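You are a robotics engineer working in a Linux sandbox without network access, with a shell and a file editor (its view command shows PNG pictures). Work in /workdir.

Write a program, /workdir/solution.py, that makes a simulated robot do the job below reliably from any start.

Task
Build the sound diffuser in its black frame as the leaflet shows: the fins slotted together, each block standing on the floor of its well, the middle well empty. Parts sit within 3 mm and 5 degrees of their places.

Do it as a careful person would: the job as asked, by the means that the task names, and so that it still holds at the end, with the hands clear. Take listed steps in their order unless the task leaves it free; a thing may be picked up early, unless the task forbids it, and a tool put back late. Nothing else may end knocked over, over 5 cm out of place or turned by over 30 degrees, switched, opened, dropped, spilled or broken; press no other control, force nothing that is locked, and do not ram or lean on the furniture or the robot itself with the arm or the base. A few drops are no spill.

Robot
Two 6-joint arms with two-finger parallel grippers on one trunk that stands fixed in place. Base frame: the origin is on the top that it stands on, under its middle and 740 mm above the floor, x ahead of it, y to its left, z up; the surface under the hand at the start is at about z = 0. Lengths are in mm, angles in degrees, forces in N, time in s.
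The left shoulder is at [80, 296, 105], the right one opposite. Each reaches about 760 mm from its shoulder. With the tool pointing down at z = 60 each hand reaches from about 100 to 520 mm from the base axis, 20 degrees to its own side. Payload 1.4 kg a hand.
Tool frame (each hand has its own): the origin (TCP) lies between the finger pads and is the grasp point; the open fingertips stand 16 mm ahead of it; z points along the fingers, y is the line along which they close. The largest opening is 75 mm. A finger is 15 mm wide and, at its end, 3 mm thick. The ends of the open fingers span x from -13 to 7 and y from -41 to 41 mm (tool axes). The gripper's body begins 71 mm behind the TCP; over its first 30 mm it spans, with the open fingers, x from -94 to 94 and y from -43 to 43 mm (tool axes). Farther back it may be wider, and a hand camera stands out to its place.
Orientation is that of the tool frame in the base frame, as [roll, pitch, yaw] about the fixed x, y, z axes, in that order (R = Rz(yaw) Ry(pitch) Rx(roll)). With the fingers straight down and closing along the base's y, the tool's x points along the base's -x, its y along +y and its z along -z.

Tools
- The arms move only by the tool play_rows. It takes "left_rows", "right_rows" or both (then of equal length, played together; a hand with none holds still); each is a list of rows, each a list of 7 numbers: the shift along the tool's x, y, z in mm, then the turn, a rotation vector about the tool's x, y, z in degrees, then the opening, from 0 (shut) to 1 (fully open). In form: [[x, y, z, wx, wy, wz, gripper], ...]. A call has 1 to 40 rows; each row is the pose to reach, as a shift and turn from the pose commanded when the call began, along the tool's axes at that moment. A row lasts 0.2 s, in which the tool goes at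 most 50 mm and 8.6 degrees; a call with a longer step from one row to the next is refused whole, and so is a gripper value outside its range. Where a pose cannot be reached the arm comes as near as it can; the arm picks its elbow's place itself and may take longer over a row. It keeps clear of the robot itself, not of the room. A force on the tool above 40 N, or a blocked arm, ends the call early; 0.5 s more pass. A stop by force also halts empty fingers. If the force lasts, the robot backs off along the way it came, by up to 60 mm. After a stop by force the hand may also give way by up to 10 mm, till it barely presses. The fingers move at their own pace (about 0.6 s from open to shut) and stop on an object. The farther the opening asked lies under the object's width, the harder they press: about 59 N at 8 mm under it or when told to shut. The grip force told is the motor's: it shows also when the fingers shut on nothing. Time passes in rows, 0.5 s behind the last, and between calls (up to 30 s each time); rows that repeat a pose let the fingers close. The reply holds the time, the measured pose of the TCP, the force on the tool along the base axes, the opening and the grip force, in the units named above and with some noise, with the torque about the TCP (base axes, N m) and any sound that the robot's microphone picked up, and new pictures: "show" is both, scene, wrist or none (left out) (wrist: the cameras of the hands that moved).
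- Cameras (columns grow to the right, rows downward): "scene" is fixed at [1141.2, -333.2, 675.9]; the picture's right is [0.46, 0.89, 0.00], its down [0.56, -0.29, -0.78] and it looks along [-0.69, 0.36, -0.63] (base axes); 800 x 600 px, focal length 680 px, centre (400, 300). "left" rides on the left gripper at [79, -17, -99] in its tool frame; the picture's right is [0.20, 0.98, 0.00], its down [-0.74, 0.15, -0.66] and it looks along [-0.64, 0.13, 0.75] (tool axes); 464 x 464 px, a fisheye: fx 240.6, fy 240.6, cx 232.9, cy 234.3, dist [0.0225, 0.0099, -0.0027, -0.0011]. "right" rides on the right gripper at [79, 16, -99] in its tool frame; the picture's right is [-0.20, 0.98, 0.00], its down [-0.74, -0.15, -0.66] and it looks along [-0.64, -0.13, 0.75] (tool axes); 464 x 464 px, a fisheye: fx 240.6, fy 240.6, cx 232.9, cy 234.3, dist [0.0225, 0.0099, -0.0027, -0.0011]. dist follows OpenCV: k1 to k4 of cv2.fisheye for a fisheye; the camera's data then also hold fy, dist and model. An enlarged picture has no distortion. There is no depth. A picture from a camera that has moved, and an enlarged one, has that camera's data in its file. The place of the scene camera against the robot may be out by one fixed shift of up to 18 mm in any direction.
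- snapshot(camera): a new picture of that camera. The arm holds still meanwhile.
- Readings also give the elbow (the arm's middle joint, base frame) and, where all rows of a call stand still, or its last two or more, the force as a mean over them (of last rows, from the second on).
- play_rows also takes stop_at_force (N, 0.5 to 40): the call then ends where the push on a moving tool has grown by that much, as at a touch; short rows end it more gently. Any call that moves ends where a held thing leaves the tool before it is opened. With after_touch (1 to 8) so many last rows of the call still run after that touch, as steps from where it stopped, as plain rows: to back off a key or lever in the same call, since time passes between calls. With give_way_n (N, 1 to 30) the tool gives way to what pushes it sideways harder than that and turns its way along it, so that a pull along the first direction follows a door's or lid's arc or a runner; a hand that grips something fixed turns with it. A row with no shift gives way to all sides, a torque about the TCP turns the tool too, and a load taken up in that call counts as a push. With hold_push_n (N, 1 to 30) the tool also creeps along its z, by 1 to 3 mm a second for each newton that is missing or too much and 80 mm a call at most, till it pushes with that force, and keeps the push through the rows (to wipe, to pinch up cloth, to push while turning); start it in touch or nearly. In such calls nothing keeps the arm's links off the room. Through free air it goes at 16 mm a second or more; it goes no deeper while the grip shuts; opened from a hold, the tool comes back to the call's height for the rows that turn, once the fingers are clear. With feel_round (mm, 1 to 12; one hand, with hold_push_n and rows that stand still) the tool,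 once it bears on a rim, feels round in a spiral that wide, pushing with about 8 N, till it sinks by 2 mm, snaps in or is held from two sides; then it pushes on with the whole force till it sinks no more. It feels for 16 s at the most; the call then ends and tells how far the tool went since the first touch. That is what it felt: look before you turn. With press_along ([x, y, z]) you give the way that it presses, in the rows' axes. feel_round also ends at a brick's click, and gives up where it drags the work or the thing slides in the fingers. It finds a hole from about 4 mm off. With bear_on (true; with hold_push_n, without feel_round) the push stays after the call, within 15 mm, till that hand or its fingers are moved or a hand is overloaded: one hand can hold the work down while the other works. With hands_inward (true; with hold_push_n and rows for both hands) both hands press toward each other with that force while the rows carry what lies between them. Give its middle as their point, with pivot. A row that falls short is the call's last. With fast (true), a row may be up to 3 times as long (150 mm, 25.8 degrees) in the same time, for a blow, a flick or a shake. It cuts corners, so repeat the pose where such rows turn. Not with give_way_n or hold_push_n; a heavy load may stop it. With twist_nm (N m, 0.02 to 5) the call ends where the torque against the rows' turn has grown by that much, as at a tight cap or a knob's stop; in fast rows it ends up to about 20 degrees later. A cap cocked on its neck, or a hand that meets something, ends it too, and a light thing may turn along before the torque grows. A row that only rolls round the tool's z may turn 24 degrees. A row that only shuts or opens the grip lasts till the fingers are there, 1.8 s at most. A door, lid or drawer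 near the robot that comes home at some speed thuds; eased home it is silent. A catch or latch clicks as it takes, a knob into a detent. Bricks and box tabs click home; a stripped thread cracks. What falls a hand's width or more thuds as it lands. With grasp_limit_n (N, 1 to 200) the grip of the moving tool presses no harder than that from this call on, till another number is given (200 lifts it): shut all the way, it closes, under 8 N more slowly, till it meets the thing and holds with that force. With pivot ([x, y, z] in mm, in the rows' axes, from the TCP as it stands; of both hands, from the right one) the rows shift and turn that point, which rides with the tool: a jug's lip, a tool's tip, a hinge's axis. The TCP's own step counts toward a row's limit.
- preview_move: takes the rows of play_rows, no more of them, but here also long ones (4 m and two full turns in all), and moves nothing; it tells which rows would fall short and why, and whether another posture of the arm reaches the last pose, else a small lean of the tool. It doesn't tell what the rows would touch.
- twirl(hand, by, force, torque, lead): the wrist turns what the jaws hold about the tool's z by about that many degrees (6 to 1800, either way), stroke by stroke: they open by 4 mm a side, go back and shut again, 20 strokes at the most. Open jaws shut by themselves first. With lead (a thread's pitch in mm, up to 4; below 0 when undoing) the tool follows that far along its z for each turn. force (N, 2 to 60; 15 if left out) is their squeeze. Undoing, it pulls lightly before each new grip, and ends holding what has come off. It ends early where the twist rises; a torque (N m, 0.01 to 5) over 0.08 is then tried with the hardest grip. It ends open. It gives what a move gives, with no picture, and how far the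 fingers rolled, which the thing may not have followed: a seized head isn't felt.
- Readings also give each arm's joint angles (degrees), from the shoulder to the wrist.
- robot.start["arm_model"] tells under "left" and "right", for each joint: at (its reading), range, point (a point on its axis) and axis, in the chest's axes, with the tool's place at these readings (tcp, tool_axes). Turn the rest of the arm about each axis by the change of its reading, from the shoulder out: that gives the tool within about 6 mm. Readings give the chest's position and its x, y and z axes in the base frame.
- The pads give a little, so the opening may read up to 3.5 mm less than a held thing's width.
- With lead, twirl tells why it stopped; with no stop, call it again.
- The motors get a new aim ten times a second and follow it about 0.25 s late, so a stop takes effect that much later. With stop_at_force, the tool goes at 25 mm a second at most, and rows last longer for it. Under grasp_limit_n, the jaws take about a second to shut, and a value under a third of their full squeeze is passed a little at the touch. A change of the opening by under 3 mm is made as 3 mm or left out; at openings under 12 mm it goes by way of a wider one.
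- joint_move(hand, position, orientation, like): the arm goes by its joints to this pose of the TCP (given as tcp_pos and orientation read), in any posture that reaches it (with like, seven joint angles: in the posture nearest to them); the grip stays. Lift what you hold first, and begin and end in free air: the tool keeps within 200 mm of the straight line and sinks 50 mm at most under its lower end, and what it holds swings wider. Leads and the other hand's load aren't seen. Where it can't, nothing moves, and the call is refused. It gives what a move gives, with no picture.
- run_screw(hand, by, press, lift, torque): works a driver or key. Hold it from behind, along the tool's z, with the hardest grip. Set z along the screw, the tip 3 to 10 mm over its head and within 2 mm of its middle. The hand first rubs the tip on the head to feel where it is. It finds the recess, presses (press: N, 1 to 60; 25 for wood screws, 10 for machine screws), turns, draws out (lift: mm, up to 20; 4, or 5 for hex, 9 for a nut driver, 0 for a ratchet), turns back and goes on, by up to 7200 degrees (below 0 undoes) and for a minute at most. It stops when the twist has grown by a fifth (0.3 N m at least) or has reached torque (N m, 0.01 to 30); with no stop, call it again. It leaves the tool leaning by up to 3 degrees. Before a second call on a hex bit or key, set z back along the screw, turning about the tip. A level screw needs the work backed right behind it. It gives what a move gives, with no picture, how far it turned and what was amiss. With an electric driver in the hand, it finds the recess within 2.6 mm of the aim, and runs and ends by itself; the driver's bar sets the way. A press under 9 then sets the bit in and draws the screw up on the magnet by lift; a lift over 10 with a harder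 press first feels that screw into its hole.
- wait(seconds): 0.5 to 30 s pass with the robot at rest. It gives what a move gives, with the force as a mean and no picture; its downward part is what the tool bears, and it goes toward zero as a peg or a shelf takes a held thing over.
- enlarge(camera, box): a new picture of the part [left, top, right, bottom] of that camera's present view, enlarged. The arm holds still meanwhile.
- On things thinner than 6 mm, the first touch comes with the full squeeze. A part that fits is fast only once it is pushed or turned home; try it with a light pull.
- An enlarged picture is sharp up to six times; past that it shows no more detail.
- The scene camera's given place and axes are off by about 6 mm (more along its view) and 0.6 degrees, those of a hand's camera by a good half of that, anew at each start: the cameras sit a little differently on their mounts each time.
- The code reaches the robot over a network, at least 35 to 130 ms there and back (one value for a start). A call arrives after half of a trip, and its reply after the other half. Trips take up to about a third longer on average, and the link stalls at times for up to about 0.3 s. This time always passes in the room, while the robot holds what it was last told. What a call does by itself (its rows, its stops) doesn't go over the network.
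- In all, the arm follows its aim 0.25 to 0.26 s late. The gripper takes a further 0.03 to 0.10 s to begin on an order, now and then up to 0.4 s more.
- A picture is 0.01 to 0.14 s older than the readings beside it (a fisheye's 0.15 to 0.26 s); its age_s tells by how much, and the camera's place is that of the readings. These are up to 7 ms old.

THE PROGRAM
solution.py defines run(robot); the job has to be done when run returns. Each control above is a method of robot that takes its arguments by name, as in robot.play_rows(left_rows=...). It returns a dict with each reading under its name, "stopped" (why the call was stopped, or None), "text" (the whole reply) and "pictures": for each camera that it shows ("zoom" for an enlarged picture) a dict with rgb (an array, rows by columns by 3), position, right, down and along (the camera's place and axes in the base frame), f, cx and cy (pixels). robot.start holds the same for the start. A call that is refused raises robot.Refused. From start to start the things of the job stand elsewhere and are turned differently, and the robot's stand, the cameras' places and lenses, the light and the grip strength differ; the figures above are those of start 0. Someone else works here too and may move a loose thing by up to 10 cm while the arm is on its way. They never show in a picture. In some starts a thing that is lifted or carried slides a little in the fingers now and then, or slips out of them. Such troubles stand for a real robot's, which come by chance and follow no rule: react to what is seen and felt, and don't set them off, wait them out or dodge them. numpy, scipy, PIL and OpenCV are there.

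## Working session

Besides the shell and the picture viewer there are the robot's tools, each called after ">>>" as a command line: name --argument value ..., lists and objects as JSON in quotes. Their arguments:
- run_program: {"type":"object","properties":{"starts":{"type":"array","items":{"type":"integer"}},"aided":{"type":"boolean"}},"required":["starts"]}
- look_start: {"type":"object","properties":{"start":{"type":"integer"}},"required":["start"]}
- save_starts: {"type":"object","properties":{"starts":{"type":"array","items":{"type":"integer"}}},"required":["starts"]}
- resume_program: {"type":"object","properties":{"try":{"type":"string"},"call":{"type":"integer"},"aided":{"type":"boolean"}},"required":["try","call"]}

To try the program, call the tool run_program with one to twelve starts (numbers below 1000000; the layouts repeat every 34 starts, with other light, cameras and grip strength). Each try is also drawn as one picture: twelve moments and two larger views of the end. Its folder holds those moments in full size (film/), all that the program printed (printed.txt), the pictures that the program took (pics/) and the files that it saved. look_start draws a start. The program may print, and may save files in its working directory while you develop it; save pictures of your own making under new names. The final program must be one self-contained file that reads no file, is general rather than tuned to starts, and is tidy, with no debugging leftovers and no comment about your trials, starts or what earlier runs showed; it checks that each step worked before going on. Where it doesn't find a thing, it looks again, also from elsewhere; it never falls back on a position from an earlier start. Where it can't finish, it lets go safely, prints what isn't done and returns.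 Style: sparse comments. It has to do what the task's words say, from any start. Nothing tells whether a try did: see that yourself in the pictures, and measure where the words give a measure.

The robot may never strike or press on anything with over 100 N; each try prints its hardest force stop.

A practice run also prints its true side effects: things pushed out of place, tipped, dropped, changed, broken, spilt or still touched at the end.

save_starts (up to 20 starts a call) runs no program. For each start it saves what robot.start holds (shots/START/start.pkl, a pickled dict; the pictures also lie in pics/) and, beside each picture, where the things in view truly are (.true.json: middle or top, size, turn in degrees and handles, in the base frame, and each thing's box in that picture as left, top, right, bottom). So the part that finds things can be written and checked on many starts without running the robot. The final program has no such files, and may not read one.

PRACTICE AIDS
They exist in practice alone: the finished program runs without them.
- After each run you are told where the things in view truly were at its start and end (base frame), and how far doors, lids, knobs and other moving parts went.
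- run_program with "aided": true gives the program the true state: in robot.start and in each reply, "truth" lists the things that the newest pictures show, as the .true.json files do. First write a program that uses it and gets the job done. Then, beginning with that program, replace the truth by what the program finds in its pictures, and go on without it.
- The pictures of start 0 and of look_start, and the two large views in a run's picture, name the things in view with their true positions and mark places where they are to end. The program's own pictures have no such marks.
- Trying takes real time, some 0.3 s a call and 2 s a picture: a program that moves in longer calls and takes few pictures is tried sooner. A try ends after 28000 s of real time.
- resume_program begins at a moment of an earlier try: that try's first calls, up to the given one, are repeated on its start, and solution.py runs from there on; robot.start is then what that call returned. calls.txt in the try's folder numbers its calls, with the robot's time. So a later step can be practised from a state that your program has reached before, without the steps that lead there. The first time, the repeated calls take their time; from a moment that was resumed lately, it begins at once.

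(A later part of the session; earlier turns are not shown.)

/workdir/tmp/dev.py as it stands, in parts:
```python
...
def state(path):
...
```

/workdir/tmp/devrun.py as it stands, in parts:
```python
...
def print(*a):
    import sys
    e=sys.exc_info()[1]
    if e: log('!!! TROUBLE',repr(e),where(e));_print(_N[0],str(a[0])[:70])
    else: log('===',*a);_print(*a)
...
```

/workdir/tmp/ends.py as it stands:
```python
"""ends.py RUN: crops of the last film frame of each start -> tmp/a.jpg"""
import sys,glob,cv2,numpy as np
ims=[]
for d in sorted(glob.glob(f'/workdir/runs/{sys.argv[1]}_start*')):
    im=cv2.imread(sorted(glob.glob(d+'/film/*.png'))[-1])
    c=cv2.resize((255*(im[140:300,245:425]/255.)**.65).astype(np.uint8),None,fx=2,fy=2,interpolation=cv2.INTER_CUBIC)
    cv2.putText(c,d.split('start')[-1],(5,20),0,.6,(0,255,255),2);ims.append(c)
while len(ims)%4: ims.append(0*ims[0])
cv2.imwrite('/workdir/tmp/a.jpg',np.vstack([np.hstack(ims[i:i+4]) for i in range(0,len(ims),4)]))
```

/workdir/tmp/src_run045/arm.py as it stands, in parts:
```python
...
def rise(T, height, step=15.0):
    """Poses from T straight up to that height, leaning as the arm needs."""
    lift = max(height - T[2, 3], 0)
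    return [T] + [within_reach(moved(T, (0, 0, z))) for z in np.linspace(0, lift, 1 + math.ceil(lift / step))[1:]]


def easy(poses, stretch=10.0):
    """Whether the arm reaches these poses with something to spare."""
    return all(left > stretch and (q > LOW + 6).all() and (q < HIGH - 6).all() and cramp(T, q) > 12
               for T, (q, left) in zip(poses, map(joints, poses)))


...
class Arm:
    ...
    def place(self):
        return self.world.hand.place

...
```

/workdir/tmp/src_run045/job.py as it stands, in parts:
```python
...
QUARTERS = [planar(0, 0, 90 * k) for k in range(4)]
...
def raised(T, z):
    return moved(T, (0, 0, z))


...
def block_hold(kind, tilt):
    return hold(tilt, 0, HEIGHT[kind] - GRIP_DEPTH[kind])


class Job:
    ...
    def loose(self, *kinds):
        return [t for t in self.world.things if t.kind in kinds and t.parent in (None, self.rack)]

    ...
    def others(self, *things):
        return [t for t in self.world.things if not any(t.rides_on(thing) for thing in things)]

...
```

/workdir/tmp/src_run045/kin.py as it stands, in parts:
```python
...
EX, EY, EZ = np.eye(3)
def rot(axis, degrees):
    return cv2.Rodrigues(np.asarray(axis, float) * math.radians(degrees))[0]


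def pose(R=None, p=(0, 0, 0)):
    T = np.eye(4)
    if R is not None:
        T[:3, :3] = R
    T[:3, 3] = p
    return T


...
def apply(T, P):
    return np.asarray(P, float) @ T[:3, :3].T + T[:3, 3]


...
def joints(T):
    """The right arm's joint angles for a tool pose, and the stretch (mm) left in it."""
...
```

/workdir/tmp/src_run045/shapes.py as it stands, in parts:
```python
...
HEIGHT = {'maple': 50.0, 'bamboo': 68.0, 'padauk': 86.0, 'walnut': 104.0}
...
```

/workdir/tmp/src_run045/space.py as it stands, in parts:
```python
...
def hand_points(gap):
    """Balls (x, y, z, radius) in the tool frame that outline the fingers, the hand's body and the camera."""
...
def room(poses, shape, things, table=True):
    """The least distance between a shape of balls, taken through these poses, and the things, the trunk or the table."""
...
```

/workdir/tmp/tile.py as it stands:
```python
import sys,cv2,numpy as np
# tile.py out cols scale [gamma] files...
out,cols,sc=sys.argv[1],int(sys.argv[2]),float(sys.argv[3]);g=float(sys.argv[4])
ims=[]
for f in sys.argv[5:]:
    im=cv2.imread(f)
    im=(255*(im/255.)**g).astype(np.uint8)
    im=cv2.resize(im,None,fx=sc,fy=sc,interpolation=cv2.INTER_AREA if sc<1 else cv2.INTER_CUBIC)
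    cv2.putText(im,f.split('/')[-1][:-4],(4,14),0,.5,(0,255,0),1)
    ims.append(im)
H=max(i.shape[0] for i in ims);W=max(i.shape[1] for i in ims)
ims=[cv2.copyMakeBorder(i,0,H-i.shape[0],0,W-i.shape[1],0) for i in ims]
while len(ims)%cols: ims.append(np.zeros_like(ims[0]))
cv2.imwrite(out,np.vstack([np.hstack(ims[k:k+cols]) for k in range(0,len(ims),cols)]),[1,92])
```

View /workdir/tmp/a.jpg

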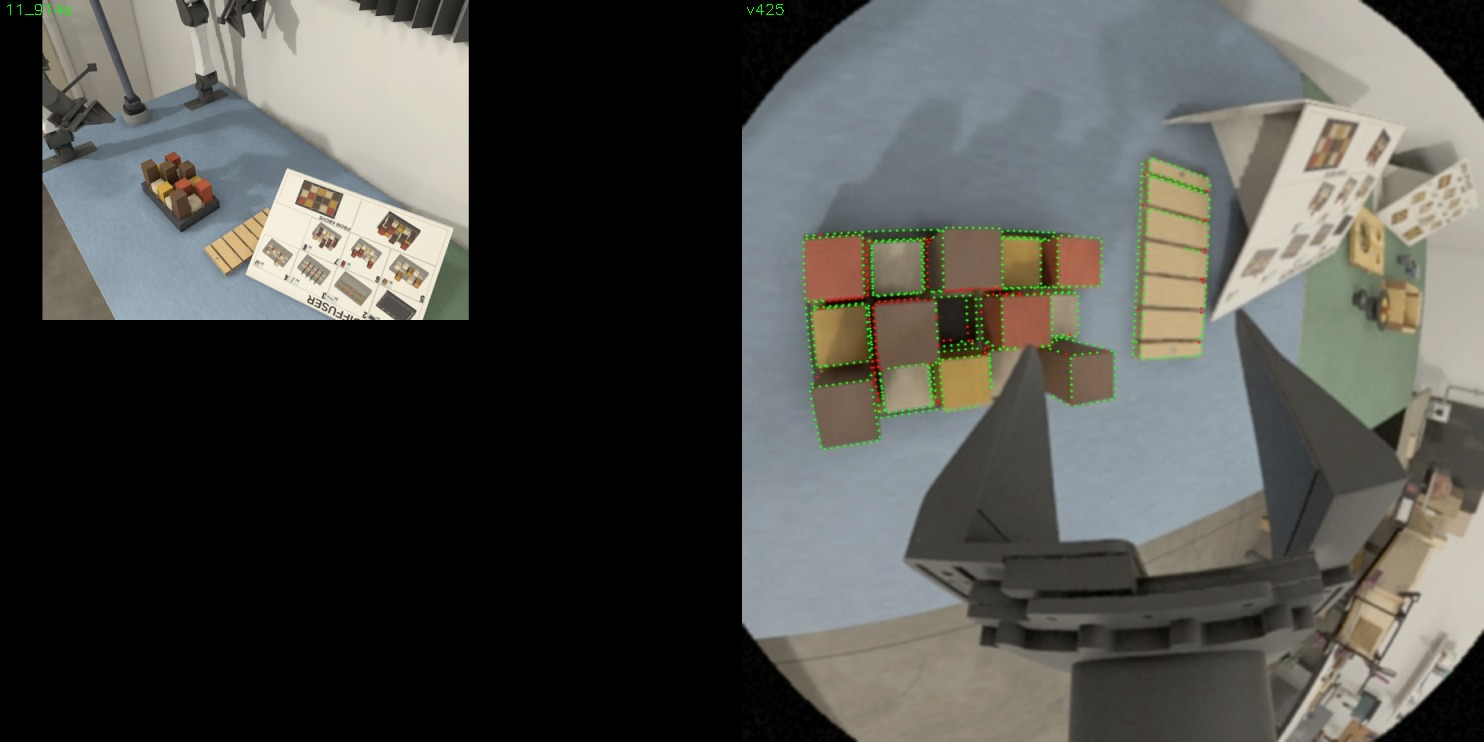

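>>> run_program --starts '[162,163,164,165,166,168,169,170,171,172,173,174]'

```text
start 162: the program ran to its end; ended at 879 s after 413 calls; force stops 0; side effects: none; picture: runs/046_start162/film.png
truly, at the start (base frame, mm): diffuser frame middle [511.0, -12.0, 18.0], turned -3.0 degrees; long fin middle [760.0, 37.0, 22.0], turned 0.0 degrees; long fin middle [760.0, 75.0, 22.0], turned 0.0 degrees; short fin middle [760.0, -115.0, 22.0], turned 0.0 degrees; short fin middle [760.0, -77.0, 22.0], turned 0.0 degrees; short fin middle [760.0, -39.0, 22.0], turned 0.0 degrees; short fin middle [760.0, -1.0, 22.0], turned 0.0 degrees; maple diffuser block middle [337.0, -122.0, 25.0], turned -34.0 degrees; maple diffuser block middle [250.0, -194.0, 25.0], turned 9.0 degrees; maple diffuser block middle [184.0, -157.0, 25.0], turned 25.0 degrees; maple diffuser block middle [429.0, -136.0, 25.0], turned -23.0 degrees; bamboo diffuser block middle [259.0, -40.0, 34.0], turned 13.0 degrees; bamboo diffuser block middle [179.0, -47.0, 34.0], turned 4.0 degrees; bamboo diffuser block middle [83.0, -136.0, 34.0], turned 13.0 degrees; padauk diffuser block middle [337.0, 47.0, 43.0], turned 17.0 degrees; padauk diffuser block middle [257.0, 28.0, 43.0], turned -13.0 degrees
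truly, at the end (base frame, mm): diffuser frame middle [513.0, -19.0, 18.0], turned -8.0 degrees; long fin middle [516.0, 1.0, 35.0], turned -8.0 degrees; long fin middle [511.0, -40.0, 35.0], turned -8.0 degrees; short fin middle [574.0, -28.0, 35.0], turned 82.0 degrees; short fin middle [533.0, -22.0, 35.0], turned 82.0 degrees; short fin middle [493.0, -17.0, 35.0], turned 83.0 degrees; maple diffuser block middle [467.0, -55.0, 43.0], turned -98.0 degrees; maple diffuser block middle [548.0, -66.0, 43.0], turned -8.0 degrees; maple diffuser block middle [594.0, -31.0, 43.0], turned -98.0 degrees; maple diffuser block middle [478.0, 26.0, 43.0], turned 83.0 degrees; bamboo diffuser block middle [432.0, -9.0, 52.0], turned -8.0 degrees; bamboo diffuser block middle [508.0, -60.0, 52.0], turned -98.0 degrees; bamboo diffuser block middle [559.0, 16.0, 52.0], turned -8.0 degrees; padauk diffuser block middle [437.0, 31.0, 61.0], turned -98.0 degrees; padauk diffuser block middle [554.0, -25.0, 61.0], turned -98.0 degrees; padauk diffuser block middle [600.0, 10.0, 61.0], turned -8.0 degrees
15 Setback: stopped in row 6 (right hand): the held thing left the tool; 
The diffuser is built.

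start 163: the program ran to its end; ended at 937 s after 468 calls; force stops 0; side effects: none; picture: runs/046_start163/film.png
truly, at the start (base frame, mm): diffuser frame middle [503.0, -92.0, 18.0], turned -6.0 degrees; long fin middle [760.0, 37.0, 22.0], turned 0.0 degrees; long fin middle [760.0, 75.0, 22.0], turned 0.0 degrees; short fin middle [760.0, -115.0, 22.0], turned 0.0 degrees; short fin middle [760.0, -77.0, 22.0], turned 0.0 degrees; short fin middle [760.0, -39.0, 22.0], turned 0.0 degrees; short fin middle [760.0, -1.0, 22.0], turned 0.0 degrees; maple diffuser block middle [328.0, -103.0, 25.0], turned -2.0 degrees; maple diffuser block middle [333.0, -204.0, 25.0], turned 21.0 degrees; maple diffuser block middle [248.0, -110.0, 25.0], turned 2.0 degrees; maple diffuser block middle [323.0, -33.0, 25.0], turned 13.0 degrees; bamboo diffuser block middle [245.0, -167.0, 34.0], turned 7.0 degrees; bamboo diffuser block middle [258.0, -23.0, 34.0], turned -38.0 degrees; bamboo diffuser block middle [111.0, -111.0, 34.0], turned -27.0 degrees; padauk diffuser block middle [338.0, 26.0, 43.0], turned -4.0 degrees; padauk diffuser block middle [259.0, 52.0, 43.0], turned -34.0 degrees
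truly, at the end (base frame, mm): diffuser frame middle [512.0, -102.0, 18.0], turned -10.0 degrees; long fin middle [516.0, -82.0, 35.0], turned -11.0 degrees; long fin middle [508.0, -123.0, 35.0], turned -10.0 degrees; short fin middle [572.0, -114.0, 35.0], turned 79.0 degrees; short fin middle [532.0, -106.0, 35.0], turned 79.0 degrees; short fin middle [492.0, -99.0, 35.0], turned 80.0 degrees; short fin middle [452.0, -91.0, 35.0], turned 80.0 degrees; maple diffuser block middle [479.0, -55.0, 43.0], turned -10.0 degrees; maple diffuser block middle [544.0, -150.0, 43.0], turned -10.0 degrees; maple diffuser block middle [593.0, -118.0, 43.0], turned -101.0 degrees; maple diffuser block middle [464.0, -135.0, 43.0], turned -100.0 degrees; bamboo diffuser block middle [504.0, -143.0, 52.0], turned -10.0 degrees; bamboo diffuser block middle [431.0, -87.0, 52.0], turned 170.0 degrees; bamboo diffuser block middle [559.0, -69.0, 52.0], turned -101.0 degrees; padauk diffuser block middle [438.0, -48.0, 61.0], turned -100.0 degrees; padauk diffuser block middle [552.0, -110.0, 61.0], turned -101.0 degrees
36 Setback: the frame is not where it was
84 Setback: a fin does not go in
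The diffuser is built.

start 164: the program ran to its end; ended at 948 s after 464 calls; force stops 0; side effects: none; picture: runs/046_start164/film.png
truly, at the start (base frame, mm): diffuser frame middle [499.0, -29.0, 18.0], turned 8.0 degrees; long fin middle [760.0, 37.0, 22.0], turned 0.0 degrees; long fin middle [760.0, 75.0, 22.0], turned 0.0 degrees; short fin middle [760.0, -115.0, 22.0], turned 0.0 degrees; short fin middle [760.0, -77.0, 22.0], turned 0.0 degrees; short fin middle [760.0, -39.0, 22.0], turned 0.0 degrees; short fin middle [760.0, -1.0, 22.0], turned 0.0 degrees; maple diffuser block middle [412.0, -238.0, 25.0], turned -22.0 degrees; maple diffuser block middle [284.0, -195.0, 25.0], turned 30.0 degrees; maple diffuser block middle [233.0, -127.0, 25.0], turned -6.0 degrees; maple diffuser block middle [331.0, -41.0, 25.0], turned 10.0 degrees; bamboo diffuser block middle [275.0, -37.0, 34.0], turned 5.0 degrees; bamboo diffuser block middle [221.0, -45.0, 34.0], turned 1.0 degrees; bamboo diffuser block middle [135.0, -102.0, 34.0], turned -17.0 degrees; padauk diffuser block middle [322.0, 38.0, 43.0], turned -7.0 degrees; padauk diffuser block middle [263.0, 49.0, 43.0], turned 5.0 degrees
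truly, at the end (base frame, mm): diffuser frame middle [509.0, -50.0, 18.0], turned -6.0 degrees; long fin middle [511.0, -30.0, 35.0], turned -6.0 degrees; long fin middle [507.0, -71.0, 35.0], turned -6.0 degrees; short fin middle [570.0, -56.0, 35.0], turned 84.0 degrees; short fin middle [530.0, -52.0, 35.0], turned 84.0 degrees; short fin middle [489.0, -48.0, 35.0], turned 85.0 degrees; short fin middle [448.0, -44.0, 35.0], turned 85.0 degrees; maple diffuser block middle [465.0, -87.0, 43.0], turned -6.0 degrees; maple diffuser block middle [546.0, -95.0, 43.0], turned -6.0 degrees; maple diffuser block middle [591.0, -58.0, 43.0], turned -95.0 degrees; maple diffuser block middle [472.0, -6.0, 43.0], turned -5.0 degrees; bamboo diffuser block middle [428.0, -43.0, 52.0], turned -96.0 degrees; bamboo diffuser block middle [505.0, -91.0, 52.0], turned -6.0 degrees; bamboo diffuser block middle [554.0, -13.0, 52.0], turned -96.0 degrees; padauk diffuser block middle [431.0, -2.0, 61.0], turned -96.0 degrees; padauk diffuser block middle [550.0, -54.0, 61.0], turned -6.0 degrees
21 Setback: the frame is not where it was
230 Setback: a maple block does not go in
The diffuser is built.

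start 165: the program ran to its end; ended at 851 s after 418 calls; force stops 0; side effects: none; picture: runs/046_start165/film.png
truly, at the start (base frame, mm): diffuser frame middle [495.0, -22.0, 18.0], turned -16.0 degrees; long fin middle [760.0, 37.0, 22.0], turned 0.0 degrees; long fin middle [760.0, 75.0, 22.0], turned 0.0 degrees; short fin middle [760.0, -115.0, 22.0], turned 0.0 degrees; short fin middle [760.0, -77.0, 22.0], turned 0.0 degrees; short fin middle [760.0, -39.0, 22.0], turned 0.0 degrees; short fin middle [760.0, -1.0, 22.0], turned 0.0 degrees; maple diffuser block middle [456.0, -211.0, 25.0], turned -11.0 degrees; maple diffuser block middle [351.0, -190.0, 25.0], turned -19.0 degrees; maple diffuser block middle [172.0, -40.0, 25.0], turned -1.0 degrees; maple diffuser block middle [299.0, -108.0, 25.0], turned 23.0 degrees; bamboo diffuser block middle [258.0, -46.0, 34.0], turned 1.0 degrees; bamboo diffuser block middle [281.0, -174.0, 34.0], turned -17.0 degrees; bamboo diffuser block middle [76.0, -64.0, 34.0], turned 1.0 degrees; padauk diffuser block middle [325.0, 14.0, 43.0], turned 10.0 degrees; padauk diffuser block middle [269.0, 18.0, 43.0], turned 5.0 degrees
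truly, at the end (base frame, mm): diffuser frame middle [536.0, -43.0, 18.0], turned -21.0 degrees; long fin middle [543.0, -24.0, 35.0], turned -21.0 degrees; long fin middle [528.0, -62.0, 35.0], turned -21.0 degrees; short fin middle [593.0, -66.0, 35.0], turned 69.0 degrees; short fin middle [555.0, -51.0, 35.0], turned 69.0 degrees; short fin middle [517.0, -36.0, 35.0], turned 69.0 degrees; short fin middle [478.0, -21.0, 35.0], turned 69.0 degrees; maple diffuser block middle [559.0, -96.0, 43.0], turned -21.0 degrees; maple diffuser block middle [612.0, -73.0, 43.0], turned -112.0 degrees; maple diffuser block middle [512.0, 10.0, 43.0], turned -111.0 degrees; maple diffuser block middle [483.0, -67.0, 43.0], turned -21.0 degrees; bamboo diffuser block middle [459.0, -14.0, 52.0], turned -111.0 degrees; bamboo diffuser block middle [521.0, -81.0, 52.0], turned -111.0 degrees; bamboo diffuser block middle [589.0, -20.0, 52.0], turned -112.0 degrees; padauk diffuser block middle [474.0, 24.0, 61.0], turned -21.0 degrees; padauk diffuser block middle [574.0, -58.0, 61.0], turned -22.0 degrees
407 Setback: the frame is not where it was
The diffuser is built.

start 166: the program ran to its end; ended at 841 s after 398 calls; force stops 0; side effects: none; picture: runs/046_start166/film.png
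truly, at the start (base frame, mm): diffuser frame middle [508.0, -58.0, 18.0], turned -5.0 degrees; long fin middle [760.0, 37.0, 22.0], turned 0.0 degrees; long fin middle [760.0, 75.0, 22.0], turned 0.0 degrees; short fin middle [760.0, -115.0, 22.0], turned 0.0 degrees; short fin middle [760.0, -77.0, 22.0], turned 0.0 degrees; short fin middle [760.0, -39.0, 22.0], turned 0.0 degrees; short fin middle [760.0, -1.0, 22.0], turned 0.0 degrees; maple diffuser block middle [340.0, -194.0, 25.0], turned 19.0 degrees; maple diffuser block middle [294.0, -122.0, 25.0], turned -8.0 degrees; maple diffuser block middle [172.0, -86.0, 25.0], turned -27.0 degrees; maple diffuser block middle [333.0, -46.0, 25.0], turned 24.0 degrees; bamboo diffuser block middle [266.0, -35.0, 34.0], turned -3.0 degrees; bamboo diffuser block middle [182.0, -9.0, 34.0], turned -8.0 degrees; bamboo diffuser block middle [100.0, -72.0, 34.0], turned -7.0 degrees; padauk diffuser block middle [320.0, 96.0, 43.0], turned 35.0 degrees; padauk diffuser block middle [255.0, 48.0, 43.0], turned -25.0 degrees
truly, at the end (base frame, mm): diffuser frame middle [509.0, -72.0, 18.0], turned -9.0 degrees; long fin middle [512.0, -52.0, 35.0], turned -9.0 degrees; long fin middle [506.0, -92.0, 35.0], turned -9.0 degrees; short fin middle [569.0, -82.0, 35.0], turned 81.0 degrees; short fin middle [529.0, -76.0, 35.0], turned 81.0 degrees; short fin middle [488.0, -69.0, 35.0], turned 81.0 degrees; short fin middle [448.0, -63.0, 35.0], turned 81.0 degrees; maple diffuser block middle [474.0, -26.0, 43.0], turned -9.0 degrees; maple diffuser block middle [542.0, -119.0, 43.0], turned -99.0 degrees; maple diffuser block middle [590.0, -85.0, 43.0], turned -99.0 degrees; maple diffuser block middle [462.0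, -107.0, 43.0], turned -9.0 degrees; bamboo diffuser block middle [427.0, -59.0, 52.0], turned -98.0 degrees; bamboo diffuser block middle [503.0, -113.0, 52.0], turned -99.0 degrees; bamboo diffuser block middle [555.0, -38.0, 52.0], turned -99.0 degrees; padauk diffuser block middle [434.0, -19.0, 61.0], turned -9.0 degrees; padauk diffuser block middle [549.0, -79.0, 61.0], turned -99.0 degrees
The diffuser is built.

start 168: the program ran to its end; ended at 933 s after 455 calls; force stops 0; side effects: none; picture: runs/046_start168/film.png
truly, at the start (base frame, mm): diffuser frame middle [518.0, -51.0, 18.0], turned -2.0 degrees; long fin middle [760.0, 37.0, 22.0], turned 0.0 degrees; long fin middle [760.0, 75.0, 22.0], turned 0.0 degrees; short fin middle [760.0, -115.0, 22.0], turned 0.0 degrees; short fin middle [760.0, -77.0, 22.0], turned 0.0 degrees; short fin middle [760.0, -39.0, 22.0], turned 0.0 degrees; short fin middle [760.0, -1.0, 22.0], turned 0.0 degrees; maple diffuser block middle [355.0, -117.0, 25.0], turned 29.0 degrees; maple diffuser block middle [341.0, -198.0, 25.0], turned 14.0 degrees; maple diffuser block middle [265.0, -147.0, 25.0], turned -6.0 degrees; maple diffuser block middle [314.0, -51.0, 25.0], turned 7.0 degrees; bamboo diffuser block middle [251.0, -26.0, 34.0], turned -9.0 degrees; bamboo diffuser block middle [194.0, -43.0, 34.0], turned -4.0 degrees; bamboo diffuser block middle [101.0, -129.0, 34.0], turned 0.0 degrees; padauk diffuser block middle [339.0, 20.0, 43.0], turned 11.0 degrees; padauk diffuser block middle [260.0, 76.0, 43.0], turned 7.0 degrees
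truly, at the end (base frame, mm): diffuser frame middle [503.0, -59.0, 18.0], turned -5.0 degrees; long fin middle [505.0, -39.0, 35.0], turned -5.0 degrees; long fin middle [501.0, -79.0, 35.0], turned -5.0 degrees; short fin middle [564.0, -65.0, 35.0], turned 85.0 degrees; short fin middle [523.0, -61.0, 35.0], turned 85.0 degrees; short fin middle [483.0, -57.0, 35.0], turned 85.0 degrees; short fin middle [442.0, -53.0, 35.0], turned 85.0 degrees; maple diffuser block middle [585.0, -66.0, 43.0], turned -95.0 degrees; maple diffuser block middle [466.0, -14.0, 43.0], turned -5.0 degrees; maple diffuser block middle [540.0, -104.0, 43.0], turned -5.0 degrees; maple diffuser block middle [459.0, -96.0, 43.0], turned -5.0 degrees; bamboo diffuser block middle [422.0, -52.0, 52.0], turned -95.0 degrees; bamboo diffuser block middle [500.0, -100.0, 52.0], turned -5.0 degrees; bamboo diffuser block middle [547.0, -21.0, 52.0], turned -6.0 degrees; padauk diffuser block middle [425.0, -11.0, 61.0], turned -5.0 degrees; padauk diffuser block middle [544.0, -63.0, 61.0], turned -6.0 degrees
31 Setback: the frame is not where it was
81 Setback: stopped in row 12 (right hand): the held thing left the tool;
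392 Setback: stopped in row 2 (right hand): the held thing left the tool; 
The diffuser is built.

start 169: the program ran to its end; ended at 903 s after 434 calls; force stops 0; side effects: none; picture: runs/046_start169/film.png
truly, at the start (base frame, mm): diffuser frame middle [512.0, -11.0, 18.0], turned -3.0 degrees; long fin middle [760.0, 37.0, 22.0], turned 0.0 degrees; long fin middle [760.0, 75.0, 22.0], turned 0.0 degrees; short fin middle [760.0, -115.0, 22.0], turned 0.0 degrees; short fin middle [760.0, -77.0, 22.0], turned 0.0 degrees; short fin middle [760.0, -39.0, 22.0], turned 0.0 degrees; short fin middle [760.0, -1.0, 22.0], turned 0.0 degrees; maple diffuser block middle [428.0, -194.0, 25.0], turned 37.0 degrees; maple diffuser block middle [291.0, -118.0, 25.0], turned 9.0 degrees; maple diffuser block middle [194.0, -179.0, 25.0], turned -14.0 degrees; maple diffuser block middle [362.0, -159.0, 25.0], turned -15.0 degrees; bamboo diffuser block middle [251.0, -45.0, 34.0], turned 12.0 degrees; bamboo diffuser block middle [192.0, 25.0, 34.0], turned 22.0 degrees; bamboo diffuser block middle [83.0, -96.0, 34.0], turned 24.0 degrees; padauk diffuser block middle [321.0, 40.0, 43.0], turned -2.0 degrees; padauk diffuser block middle [262.0, 25.0, 43.0], turned -2.0 degrees
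truly, at the end (base frame, mm): diffuser frame middle [509.0, -16.0, 18.0], turned -6.0 degrees; long fin middle [511.0, 4.0, 35.0], turned -6.0 degrees; long fin middle [506.0, -36.0, 35.0], turned -6.0 degrees; short fin middle [569.0, -23.0, 35.0], turned 84.0 degrees; short fin middle [529.0, -18.0, 35.0], turned 84.0 degrees; short fin middle [488.0, -14.0, 35.0], turned 84.0 degrees; short fin middle [448.0, -9.0, 35.0], turned 84.0 degrees; maple diffuser block middle [463.0, -52.0, 43.0], turned -6.0 degrees; maple diffuser block middle [472.0, 29.0, 43.0], turned -6.0 degrees; maple diffuser block middle [545.0, -62.0, 43.0], turned -96.0 degrees; maple diffuser block middle [590.0, -25.0, 43.0], turned -7.0 degrees; bamboo diffuser block middle [504.0, -57.0, 52.0], turned -6.0 degrees; bamboo diffuser block middle [427.0, -7.0, 52.0], turned -6.0 degrees; bamboo diffuser block middle [554.0, 20.0, 52.0], turned -97.0 degrees; padauk diffuser block middle [549.0, -21.0, 61.0], turned -97.0 degrees; padauk diffuser block middle [595.0, 15.0, 61.0], turned -96.0 degrees
The diffuser is built.

start 170: the program ran to its end; ended at 822 s after 395 calls; force stops 0; side effects: none; picture: runs/046_start170/film.png
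truly, at the start (base frame, mm): diffuser frame middle [489.0, -79.0, 18.0], turned 5.0 degrees; long fin middle [760.0, 37.0, 22.0], turned 0.0 degrees; long fin middle [760.0, 75.0, 22.0], turned 0.0 degrees; short fin middle [760.0, -115.0, 22.0], turned 0.0 degrees; short fin middle [760.0, -77.0, 22.0], turned 0.0 degrees; short fin middle [760.0, -39.0, 22.0], turned 0.0 degrees; short fin middle [760.0, -1.0, 22.0], turned 0.0 degrees; maple diffuser block middle [335.0, -172.0, 25.0], turned 7.0 degrees; maple diffuser block middle [269.0, -200.0, 25.0], turned 3.0 degrees; maple diffuser block middle [157.0, -147.0, 25.0], turned -20.0 degrees; maple diffuser block middle [313.0, -112.0, 25.0], turned 12.0 degrees; bamboo diffuser block middle [251.0, -53.0, 34.0], turned 0.0 degrees; bamboo diffuser block middle [193.0, -33.0, 34.0], turned -8.0 degrees; bamboo diffuser block middle [120.0, -29.0, 34.0], turned 9.0 degrees; padauk diffuser block middle [405.0, 77.0, 43.0], turned -14.0 degrees; padauk diffuser block middle [258.0, 27.0, 43.0], turned -8.0 degrees
truly, at the end (base frame, mm): diffuser frame middle [505.0, -91.0, 18.0], turned -6.0 degrees; long fin middle [507.0, -71.0, 35.0], turned -6.0 degrees; long fin middle [503.0, -112.0, 35.0], turned -6.0 degrees; short fin middle [566.0, -97.0, 35.0], turned 84.0 degrees; short fin middle [525.0, -93.0, 35.0], turned 84.0 degrees; short fin middle [484.0, -89.0, 35.0], turned 84.0 degrees; short fin middle [443.0, -85.0, 35.0], turned 85.0 degrees; maple diffuser block middle [467.0, -47.0, 43.0], turned -5.0 degrees; maple diffuser block middle [541.0, -136.0, 43.0], turned -6.0 degrees; maple diffuser block middle [586.0, -99.0, 43.0], turned -6.0 degrees; maple diffuser block middle [459.0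, -128.0, 43.0], turned -6.0 degrees; bamboo diffuser block middle [423.0, -83.0, 52.0], turned -96.0 degrees; bamboo diffuser block middle [500.0, -132.0, 52.0], turned -95.0 degrees; bamboo diffuser block middle [549.0, -54.0, 52.0], turned -96.0 degrees; padauk diffuser block middle [427.0, -43.0, 61.0], turned -96.0 degrees; padauk diffuser block middle [545.0, -95.0, 61.0], turned -96.0 degrees
11 Setback: the frame is not where it was
The diffuser is built.

start 171: the program ran to its end; ended at 868 s after 423 calls; force stops 0; side effects: none; picture: runs/046_start171/film.png
truly, at the start (base frame, mm): diffuser frame middle [513.0, -19.0, 18.0], turned -5.0 degrees; long fin middle [760.0, 37.0, 22.0], turned 0.0 degrees; long fin middle [760.0, 75.0, 22.0], turned 0.0 degrees; short fin middle [760.0, -115.0, 22.0], turned 0.0 degrees; short fin middle [760.0, -77.0, 22.0], turned 0.0 degrees; short fin middle [760.0, -39.0, 22.0], turned 0.0 degrees; short fin middle [760.0, -1.0, 22.0], turned 0.0 degrees; maple diffuser block middle [310.0, -174.0, 25.0], turned 34.0 degrees; maple diffuser block middle [245.0, -181.0, 25.0], turned 0.0 degrees; maple diffuser block middle [173.0, -186.0, 25.0], turned 22.0 degrees; maple diffuser block middle [324.0, -103.0, 25.0], turned 17.0 degrees; bamboo diffuser block middle [273.0, -44.0, 34.0], turned -5.0 degrees; bamboo diffuser block middle [270.0, 88.0, 34.0], turned -35.0 degrees; bamboo diffuser block middle [123.0, -122.0, 34.0], turned -20.0 degrees; padauk diffuser block middle [338.0, 21.0, 43.0], turned -2.0 degrees; padauk diffuser block middle [280.0, 20.0, 43.0], turned -1.0 degrees
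truly, at the end (base frame, mm): diffuser frame middle [514.0, -22.0, 18.0], turned -9.0 degrees; long fin middle [517.0, -3.0, 35.0], turned -9.0 degrees; long fin middle [510.0, -43.0, 35.0], turned -9.0 degrees; short fin middle [574.0, -33.0, 35.0], turned 80.0 degrees; short fin middle [534.0, -26.0, 35.0], turned 81.0 degrees; short fin middle [493.0, -20.0, 35.0], turned 81.0 degrees; short fin middle [453.0, -13.0, 35.0], turned 81.0 degrees; maple diffuser block middle [479.0, 24.0, 43.0], turned -9.0 degrees; maple diffuser block middle [547.0, -70.0, 43.0], turned -9.0 degrees; maple diffuser block middle [595.0, -36.0, 43.0], turned -99.0 degrees; maple diffuser block middle [467.0, -57.0, 43.0], turned -9.0 degrees; bamboo diffuser block middle [507.0, -63.0, 52.0], turned -99.0 degrees; bamboo diffuser block middle [433.0, -10.0, 52.0], turned -99.0 degrees; bamboo diffuser block middle [561.0, 11.0, 52.0], turned -10.0 degrees; padauk diffuser block middle [439.0, 31.0, 61.0], turned -99.0 degrees; padauk diffuser block middle [554.0, -30.0, 61.0], turned -10.0 degrees
329 Setback: stopped in row 2 (right hand): the held thing left the tool; 
360 Setback: stopped in row 2 (right hand): the held thing left the tool; 
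The diffuser is built.

start 172: the program ran to its end; ended at 937 s after 458 calls; force stops 0; side effects: none; picture: runs/046_start172/film.png
truly, at the start (base frame, mm): diffuser frame middle [499.0, -57.0, 18.0], turned -24.0 degrees; long fin middle [760.0, 37.0, 22.0], turned 0.0 degrees; long fin middle [760.0, 75.0, 22.0], turned 0.0 degrees; short fin middle [760.0, -115.0, 22.0], turned 0.0 degrees; short fin middle [760.0, -77.0, 22.0], turned 0.0 degrees; short fin middle [760.0, -39.0, 22.0], turned 0.0 degrees; short fin middle [760.0, -1.0, 22.0], turned 0.0 degrees; maple diffuser block middle [386.0, -212.0, 25.0], turned 22.0 degrees; maple diffuser block middle [267.0, -203.0, 25.0], turned -11.0 degrees; maple diffuser block middle [220.0, -137.0, 25.0], turned -14.0 degrees; maple diffuser block middle [329.0, -20.0, 25.0], turned 14.0 degrees; bamboo diffuser block middle [270.0, -52.0, 34.0], turned 0.0 degrees; bamboo diffuser block middle [184.0, -17.0, 34.0], turned 18.0 degrees; bamboo diffuser block middle [127.0, -152.0, 34.0], turned -20.0 degrees; padauk diffuser block middle [319.0, 42.0, 43.0], turned 7.0 degrees; padauk diffuser block middle [253.0, 28.0, 43.0], turned 4.0 degrees
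truly, at the end (base frame, mm): diffuser frame middle [479.0, -210.0, 18.0], turned -11.0 degrees; long fin middle [483.0, -190.0, 35.0], turned -11.0 degrees; long fin middle [475.0, -230.0, 35.0], turned -11.0 degrees; short fin middle [539.0, -222.0, 35.0], turned 79.0 degrees; short fin middle [499.0, -214.0, 35.0], turned 79.0 degrees; short fin middle [459.0, -206.0, 35.0], turned 79.0 degrees; short fin middle [418.0, -198.0, 35.0], turned 79.0 degrees; maple diffuser block middle [447.0, -161.0, 43.0], turned -11.0 degrees; maple diffuser block middle [559.0, -226.0, 43.0], turned -11.0 degrees; maple diffuser block middle [511.0, -258.0, 43.0], turned -101.0 degrees; maple diffuser block middle [430.0, -243.0, 43.0], turned -101.0 degrees; bamboo diffuser block middle [399.0, -194.0, 52.0], turned -101.0 degrees; bamboo diffuser block middle [471.0, -250.0, 52.0], turned -101.0 degrees; bamboo diffuser block middle [527.0, -177.0, 52.0], turned -11.0 degrees; padauk diffuser block middle [519.0, -218.0, 61.0], turned -101.0 degrees; padauk diffuser block middle [567.0, -186.0, 61.0], turned -101.0 degrees
345 Setback: stopped in row 2 (right hand): the held thing left the tool; 
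386 Setback: a walnut block is out of reach
396 Setback: a walnut block is out of reach
406 Setback: a walnut block is out of reach
416 Setback: a walnut block is out of reach
426 Setback: a walnut block is out of reach
436 Setback: a walnut block is out of reach
446 Setback: a walnut block is out of reach
456 Setback: a walnut block is out of reach
Not done. Parts still to be placed: 1 walnut

start 173: the program ran to its end; ended at 809 s after 394 calls; force stops 0; side effects: none; picture: runs/046_start173/film.png
truly, at the start (base frame, mm): diffuser frame middle [515.0, -78.0, 18.0], turned -8.0 degrees; long fin middle [760.0, 37.0, 22.0], turned 0.0 degrees; long fin middle [760.0, 75.0, 22.0], turned 0.0 degrees; short fin middle [760.0, -115.0, 22.0], turned 0.0 degrees; short fin middle [760.0, -77.0, 22.0], turned 0.0 degrees; short fin middle [760.0, -39.0, 22.0], turned 0.0 degrees; short fin middle [760.0, -1.0, 22.0], turned 0.0 degrees; maple diffuser block middle [345.0, -199.0, 25.0], turned 19.0 degrees; maple diffuser block middle [262.0, -204.0, 25.0], turned 14.0 degrees; maple diffuser block middle [331.0, -140.0, 25.0], turned -1.0 degrees; maple diffuser block middle [350.0, -75.0, 25.0], turned 10.0 degrees; bamboo diffuser block middle [268.0, -27.0, 34.0], turned -3.0 degrees; bamboo diffuser block middle [210.0, -44.0, 34.0], turned 0.0 degrees; bamboo diffuser block middle [106.0, -127.0, 34.0], turned 29.0 degrees; padauk diffuser block middle [327.0, 48.0, 43.0], turned -7.0 degrees; padauk diffuser block middle [259.0, 54.0, 43.0], turned -10.0 degrees
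truly, at the end (base frame, mm): diffuser frame middle [512.0, -83.0, 18.0], turned -12.0 degrees; long fin middle [516.0, -63.0, 35.0], turned -12.0 degrees; long fin middle [508.0, -103.0, 35.0], turned -12.0 degrees; short fin middle [572.0, -96.0, 35.0], turned 78.0 degrees; short fin middle [532.0, -88.0, 35.0], turned 78.0 degrees; short fin middle [492.0, -79.0, 35.0], turned 78.0 degrees; short fin middle [452.0, -70.0, 35.0], turned 78.0 degrees; maple diffuser block middle [592.0, -101.0, 43.0], turned -12.0 degrees; maple diffuser block middle [543.0, -132.0, 43.0], turned -12.0 degrees; maple diffuser block middle [480.0, -34.0, 43.0], turned -12.0 degrees; maple diffuser block middle [463.0, -115.0, 43.0], turned -12.0 degrees; bamboo diffuser block middle [432.0, -66.0, 52.0], turned -102.0 degrees; bamboo diffuser block middle [503.0, -123.0, 52.0], turned -12.0 degrees; bamboo diffuser block middle [560.0, -52.0, 52.0], turned -103.0 degrees; padauk diffuser block middle [440.0, -26.0, 61.0], turned -102.0 degrees; padauk diffuser block middle [552.0, -92.0, 61.0], turned -102.0 degrees
The diffuser is built.

start 174: the program ran to its end; ended at 850 s after 413 calls; force stops 0; side effects: none; picture: runs/046_start174/film.png
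truly, at the start (base frame, mm): diffuser frame middle [490.0, -86.0, 18.0], turned 8.0 degrees; long fin middle [760.0, 37.0, 22.0], turned 0.0 degrees; long fin middle [760.0, 75.0, 22.0], turned 0.0 degrees; short fin middle [760.0, -115.0, 22.0], turned 0.0 degrees; short fin middle [760.0, -77.0, 22.0], turned 0.0 degrees; short fin middle [760.0, -39.0, 22.0], turned 0.0 degrees; short fin middle [760.0, -1.0, 22.0], turned 0.0 degrees; maple diffuser block middle [330.0, -97.0, 25.0], turned 4.0 degrees; maple diffuser block middle [247.0, -199.0, 25.0], turned 0.0 degrees; maple diffuser block middle [180.0, -110.0, 25.0], turned 36.0 degrees; maple diffuser block middle [315.0, -156.0, 25.0], turned 10.0 degrees; bamboo diffuser block middle [270.0, -53.0, 34.0], turned 13.0 degrees; bamboo diffuser block middle [193.0, -23.0, 34.0], turned -33.0 degrees; bamboo diffuser block middle [104.0, -90.0, 34.0], turned 14.0 degrees; padauk diffuser block middle [385.0, 40.0, 43.0], turned 4.0 degrees; padauk diffuser block middle [265.0, 30.0, 43.0], turned -31.0 degrees
truly, at the end (base frame, mm): diffuser frame middle [500.0, -101.0, 18.0], turned -5.0 degrees; long fin middle [502.0, -81.0, 35.0], turned -5.0 degrees; long fin middle [499.0, -122.0, 35.0], turned -5.0 degrees; short fin middle [562.0, -107.0, 35.0], turned 85.0 degrees; short fin middle [521.0, -103.0, 35.0], turned 85.0 degrees; short fin middle [480.0, -99.0, 35.0], turned 85.0 degrees; short fin middle [439.0, -96.0, 35.0], turned 85.0 degrees; maple diffuser block middle [456.0, -138.0, 43.0], turned -5.0 degrees; maple diffuser block middle [582.0, -109.0, 43.0], turned -5.0 degrees; maple diffuser block middle [537.0, -146.0, 43.0], turned -5.0 degrees; maple diffuser block middle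 [463.0, -57.0, 43.0], turned -94.0 degrees; bamboo diffuser block middle [419.0, -94.0, 52.0], turned -5.0 degrees; bamboo diffuser block middle [497.0, -142.0, 52.0], turned -95.0 degrees; bamboo diffuser block middle [545.0, -64.0, 52.0], turned -96.0 degrees; padauk diffuser block middle [422.0, -53.0, 61.0], turned -5.0 degrees; padauk diffuser block middle [541.0, -105.0, 61.0], turned -96.0 degrees
The diffuser is built.
```

```bash
cd /workdir && python tmp/ends.py 046; grep -n "===\|!!!" runs/046_start172/log.txt | sed -n '/left the tool/,$p' | head -40 | cut -c1-200; ls runs/046_start172/v3[4-9]*.jpg | xargs -n1 basename | tr '\n' ' '
```

```text
1014:!!! TROUBLE Trouble('stopped in row 2 (right hand): the held thing left the tool; the commanded pose is now the measured one') lift:957 line:1718 line:945 run:928 play:913
1015:=== saved 345 trouble
1047:=== survey missing [] not upright [('walnut', array([116.92, 116.46,  18.  ]))] frame [ 480.63 -205.96]
1048:=== saved 356 survey
1049:=== fill_well walnut [ 0. 41. 18.]
1082:=== release ('walnut', array([ 489.25, -165.82,   18.08])) [ 0. 41. 18.]
1093:=== saved 371 in
1094:=== fill_well walnut [-41.   0.  18.]
1127:=== release ('walnut', array([ 440.63, -198.44,   18.57])) [-41.   0.  18.]
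1138:=== saved 386 in
1139:=== fill_well walnut [-82. -41.  18.]
1140:=== dig_out ('walnut', array([116.62, 116.94,  18.  ]))
1141:=== set_aside ('walnut', array([116.62, 116.94,  18.  ]))
1142:=== set_aside ('walnut', array([116.62, 116.94,  18.  ]))
1143:=== set_aside ('walnut', array([116.62, 116.94,  18.  ]))
1144:=== set_aside ('walnut', array([116.62, 116.94,  18.  ]))
1145:!!! TROUBLE Trouble('a walnut block is out of reach') work:1629 g:1765 fill_well:1401 g:1765 dig_out:1420
1146:=== saved 386 trouble
1172:=== survey missing [] not upright [('walnut', array([116.92, 116.65,  18.  ]))] frame [ 480.41 -205.83]
1173:=== saved 396 survey
1174:=== fill_well walnut [-82. -41.  18.]
1175:=== dig_out ('walnut', array([116.92, 116.65,  18.  ]))
1176:=== set_aside ('walnut', array([116.92, 116.65,  18.  ]))
1177:=== set_aside ('walnut', array([116.92, 116.65,  18.  ]))
1178:=== set_aside ('walnut', array([116.92, 116.65,  18.  ]))
1179:=== set_aside ('walnut', array([116.92, 116.65,  18.  ]))
1180:!!! TROUBLE Trouble('a walnut block is out of reach') work:1629 g:1765 fill_well:1401 g:1765 dig_out:1420
1181:=== saved 396 trouble
1206:=== survey missing [] not upright [('walnut', array([116.86, 116.97,  18.  ]))] frame [ 480.35 -205.87]
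1207:=== saved 406 survey
1208:=== fill_well walnut [-82. -41.  18.]
1209:=== dig_out ('walnut', array([116.86, 116.97,  18.  ]))
1210:=== set_aside ('walnut', array([116.86, 116.97,  18.  ]))
1211:=== set_aside ('walnut', array([116.86, 116.97,  18.  ]))
1212:=== set_aside ('walnut', array([116.86, 116.97,  18.  ]))
1213:=== set_aside ('walnut', array([116.86, 116.97,  18.  ]))
1214:!!! TROUBLE Trouble('a walnut block is out of reach') work:1629 g:1765 fill_well:1401 g:1765 dig_out:1420
1215:=== saved 406 trouble
1240:=== survey missing [] not upright [('walnut', array([117.08, 116.69,  18.  ]))] frame [ 480.36 -205.87]
1241:=== saved 416 survey
v340.jpg v342.jpg v352.jpg v354.jpg v356.jpg v358.jpg v363.jpg v365.jpg v367.jpg v371.jpg v373.jpg v378.jpg v380.jpg v382.jpg v386.jpg v392.jpg v394.jpg v396.jpg 
```

View /workdir/tmp/a.jpg

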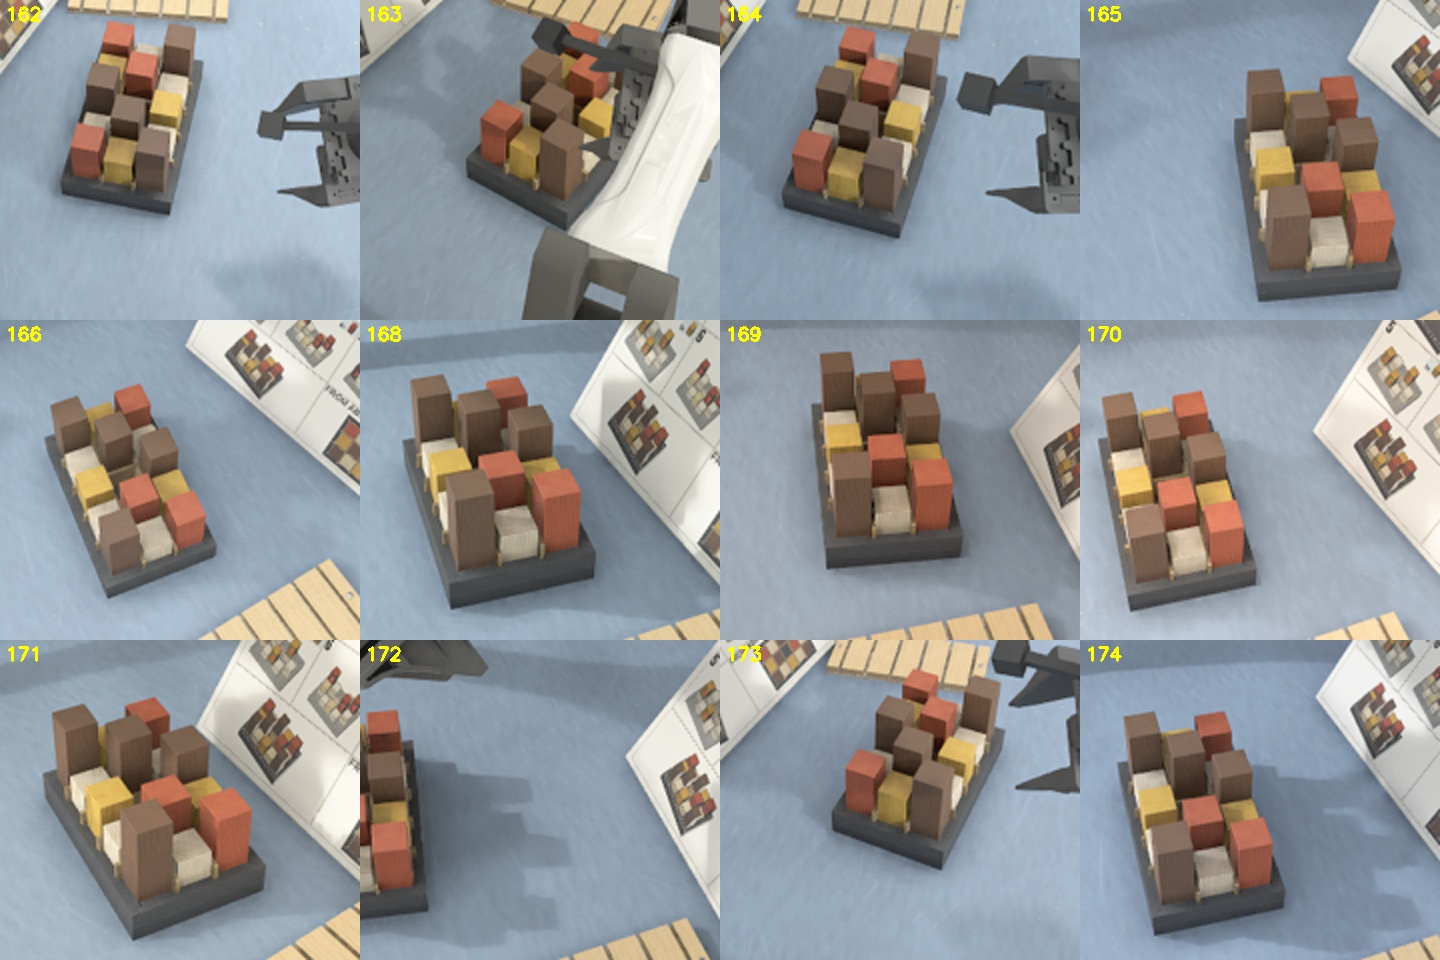

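```bash
cd /workdir && cat > tmp/t80.py <<'E'
exec(open('/workdir/tmp/dev.py').read())
job=state('046_start172/state396.pkl')
b=job.loose('walnut')[0];print(b.place)
print('middle',apply(b.place,(0,0,52)))
flips = np.eye(4), pose(rot(EX, 180), (0, 0, HEIGHT[b.kind]))
for tilt,(i,flip),(j,quarter) in itertools.product(range(0,135,15),enumerate(flips),enumerate(QUARTERS)):
    T=b.place@flip@quarter@block_hold(b.kind,tilt)
    if abs(T[2,1])<.5 and T[2,2]<-.3:
        q,s=joints(T);print(tilt,i,j,T[:3,3].round(),q.round(),round(s),easy([raised(T,30),T]),round(room(rise(T,T[2,3]+110,22),hand_points(56),job.others(b)),1))
E
python tmp/t80.py; python tmp/tile.py tmp/a.jpg 2 0.7 0.8 runs/046_start172/v392.jpg runs/046_start172/v394.jpg; sed -n 1004,1014p runs/046_start172/log.txt | cut -c1-170
```

```text
[[  0.    -0.91   0.41 116.92]
 [  0.     0.41   0.91 116.65]
 [ -1.     0.     0.    18.  ]
 [  0.     0.     0.     1.  ]]
middle [138.34 164.03  18.  ]
30 0 0 [158. 207.  24.] [ 76.  90.  14. 136.  81.   5.] -206 False -28.5
30 1 0 [119. 121.  24.] [  92.   23.  151.  -52.  113. -166.] 328 False -32.8
45 0 0 [157. 206.  26.] [ 76.  85.  14. 126.  83.   7.] -179 False -10.1
45 1 0 [120. 123.  26.] [  90.   13.  142.  -17.  107. -162.] 290 False -24.7
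60 0 0 [156. 203.  27.] [ 77.  80.  14. 115.  85.  10.] -140 False -14.4
60 1 0 [121. 125.  27.] [  88.   12.  128.   12.  101. -160.] 235 False -2.0
75 0 0 [155. 200.  28.] [ 77.  76.  14. 105.  87.  11.] -93 False -12.3
75 1 0 [122. 128.  28.] [  86.   19.  110.   37.   95. -161.] 172 False 11.2
90 0 0 [153. 197.  28.] [78. 73. 14. 93. 90. 13.] -37 False -11.1
90 1 0 [124. 131.  28.] [  83.   30.   89.   61.   90. -162.] 108 False 12.0
105 0 0 [151. 193.  27.] [80. 53. 50. 63. 94. 13.] 25 True -14.1
105 1 0 [125. 135.  27.] [  81.   45.   63.   86.   86. -165.] 47 False 10.4
120 0 0 [150. 189.  26.] [81. 35. 83. 33. 98. 13.] 91 True -13.3
120 1 0 [127. 139.  26.] [  80.   73.   14.  122.   83. -168.] -10 False 2.2
=== saved 340 in
=== fill_well walnut [ 0. 41. 18.]
#341 t728 play_rows 19  F [-8.2 -8.6 -5.4] gap 58.5 0.1 
#342 look at [400.59 103.91 141.88]
     fit walnut q0.84 n36 [-0.5   1.    0.18] [-0.02  0.16  0.59]
     fit walnut? q0.84 n43 [-0.45  1.58 -0.28] [-0.07  0.18  0.85]
#343 t731 play_rows 6  F [3.7 3.9 1.6] gap 58.5 0.1 
     line to [398.78 103.14  98.86] miss [ 0.11  0.15 -1.63] [-0.1   0.16 -0.1 ]
#344 t732 play_rows 1  F [5.1 4.2 0.9] gap 35.5 55.9 
#345 t734 play_rows 2  F [ 0.6 -1.4 -0.3] gap 0.0 42.2 stopped in row 2 (right hand): the held thing left the tool; the commanded pose is now the measured one
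!!! TROUBLE Trouble('stopped in row 2 (right hand): the held thing left the tool; the commanded pose is now the measured one') lift:957 line:1718 line:945 run:928 play:91
```

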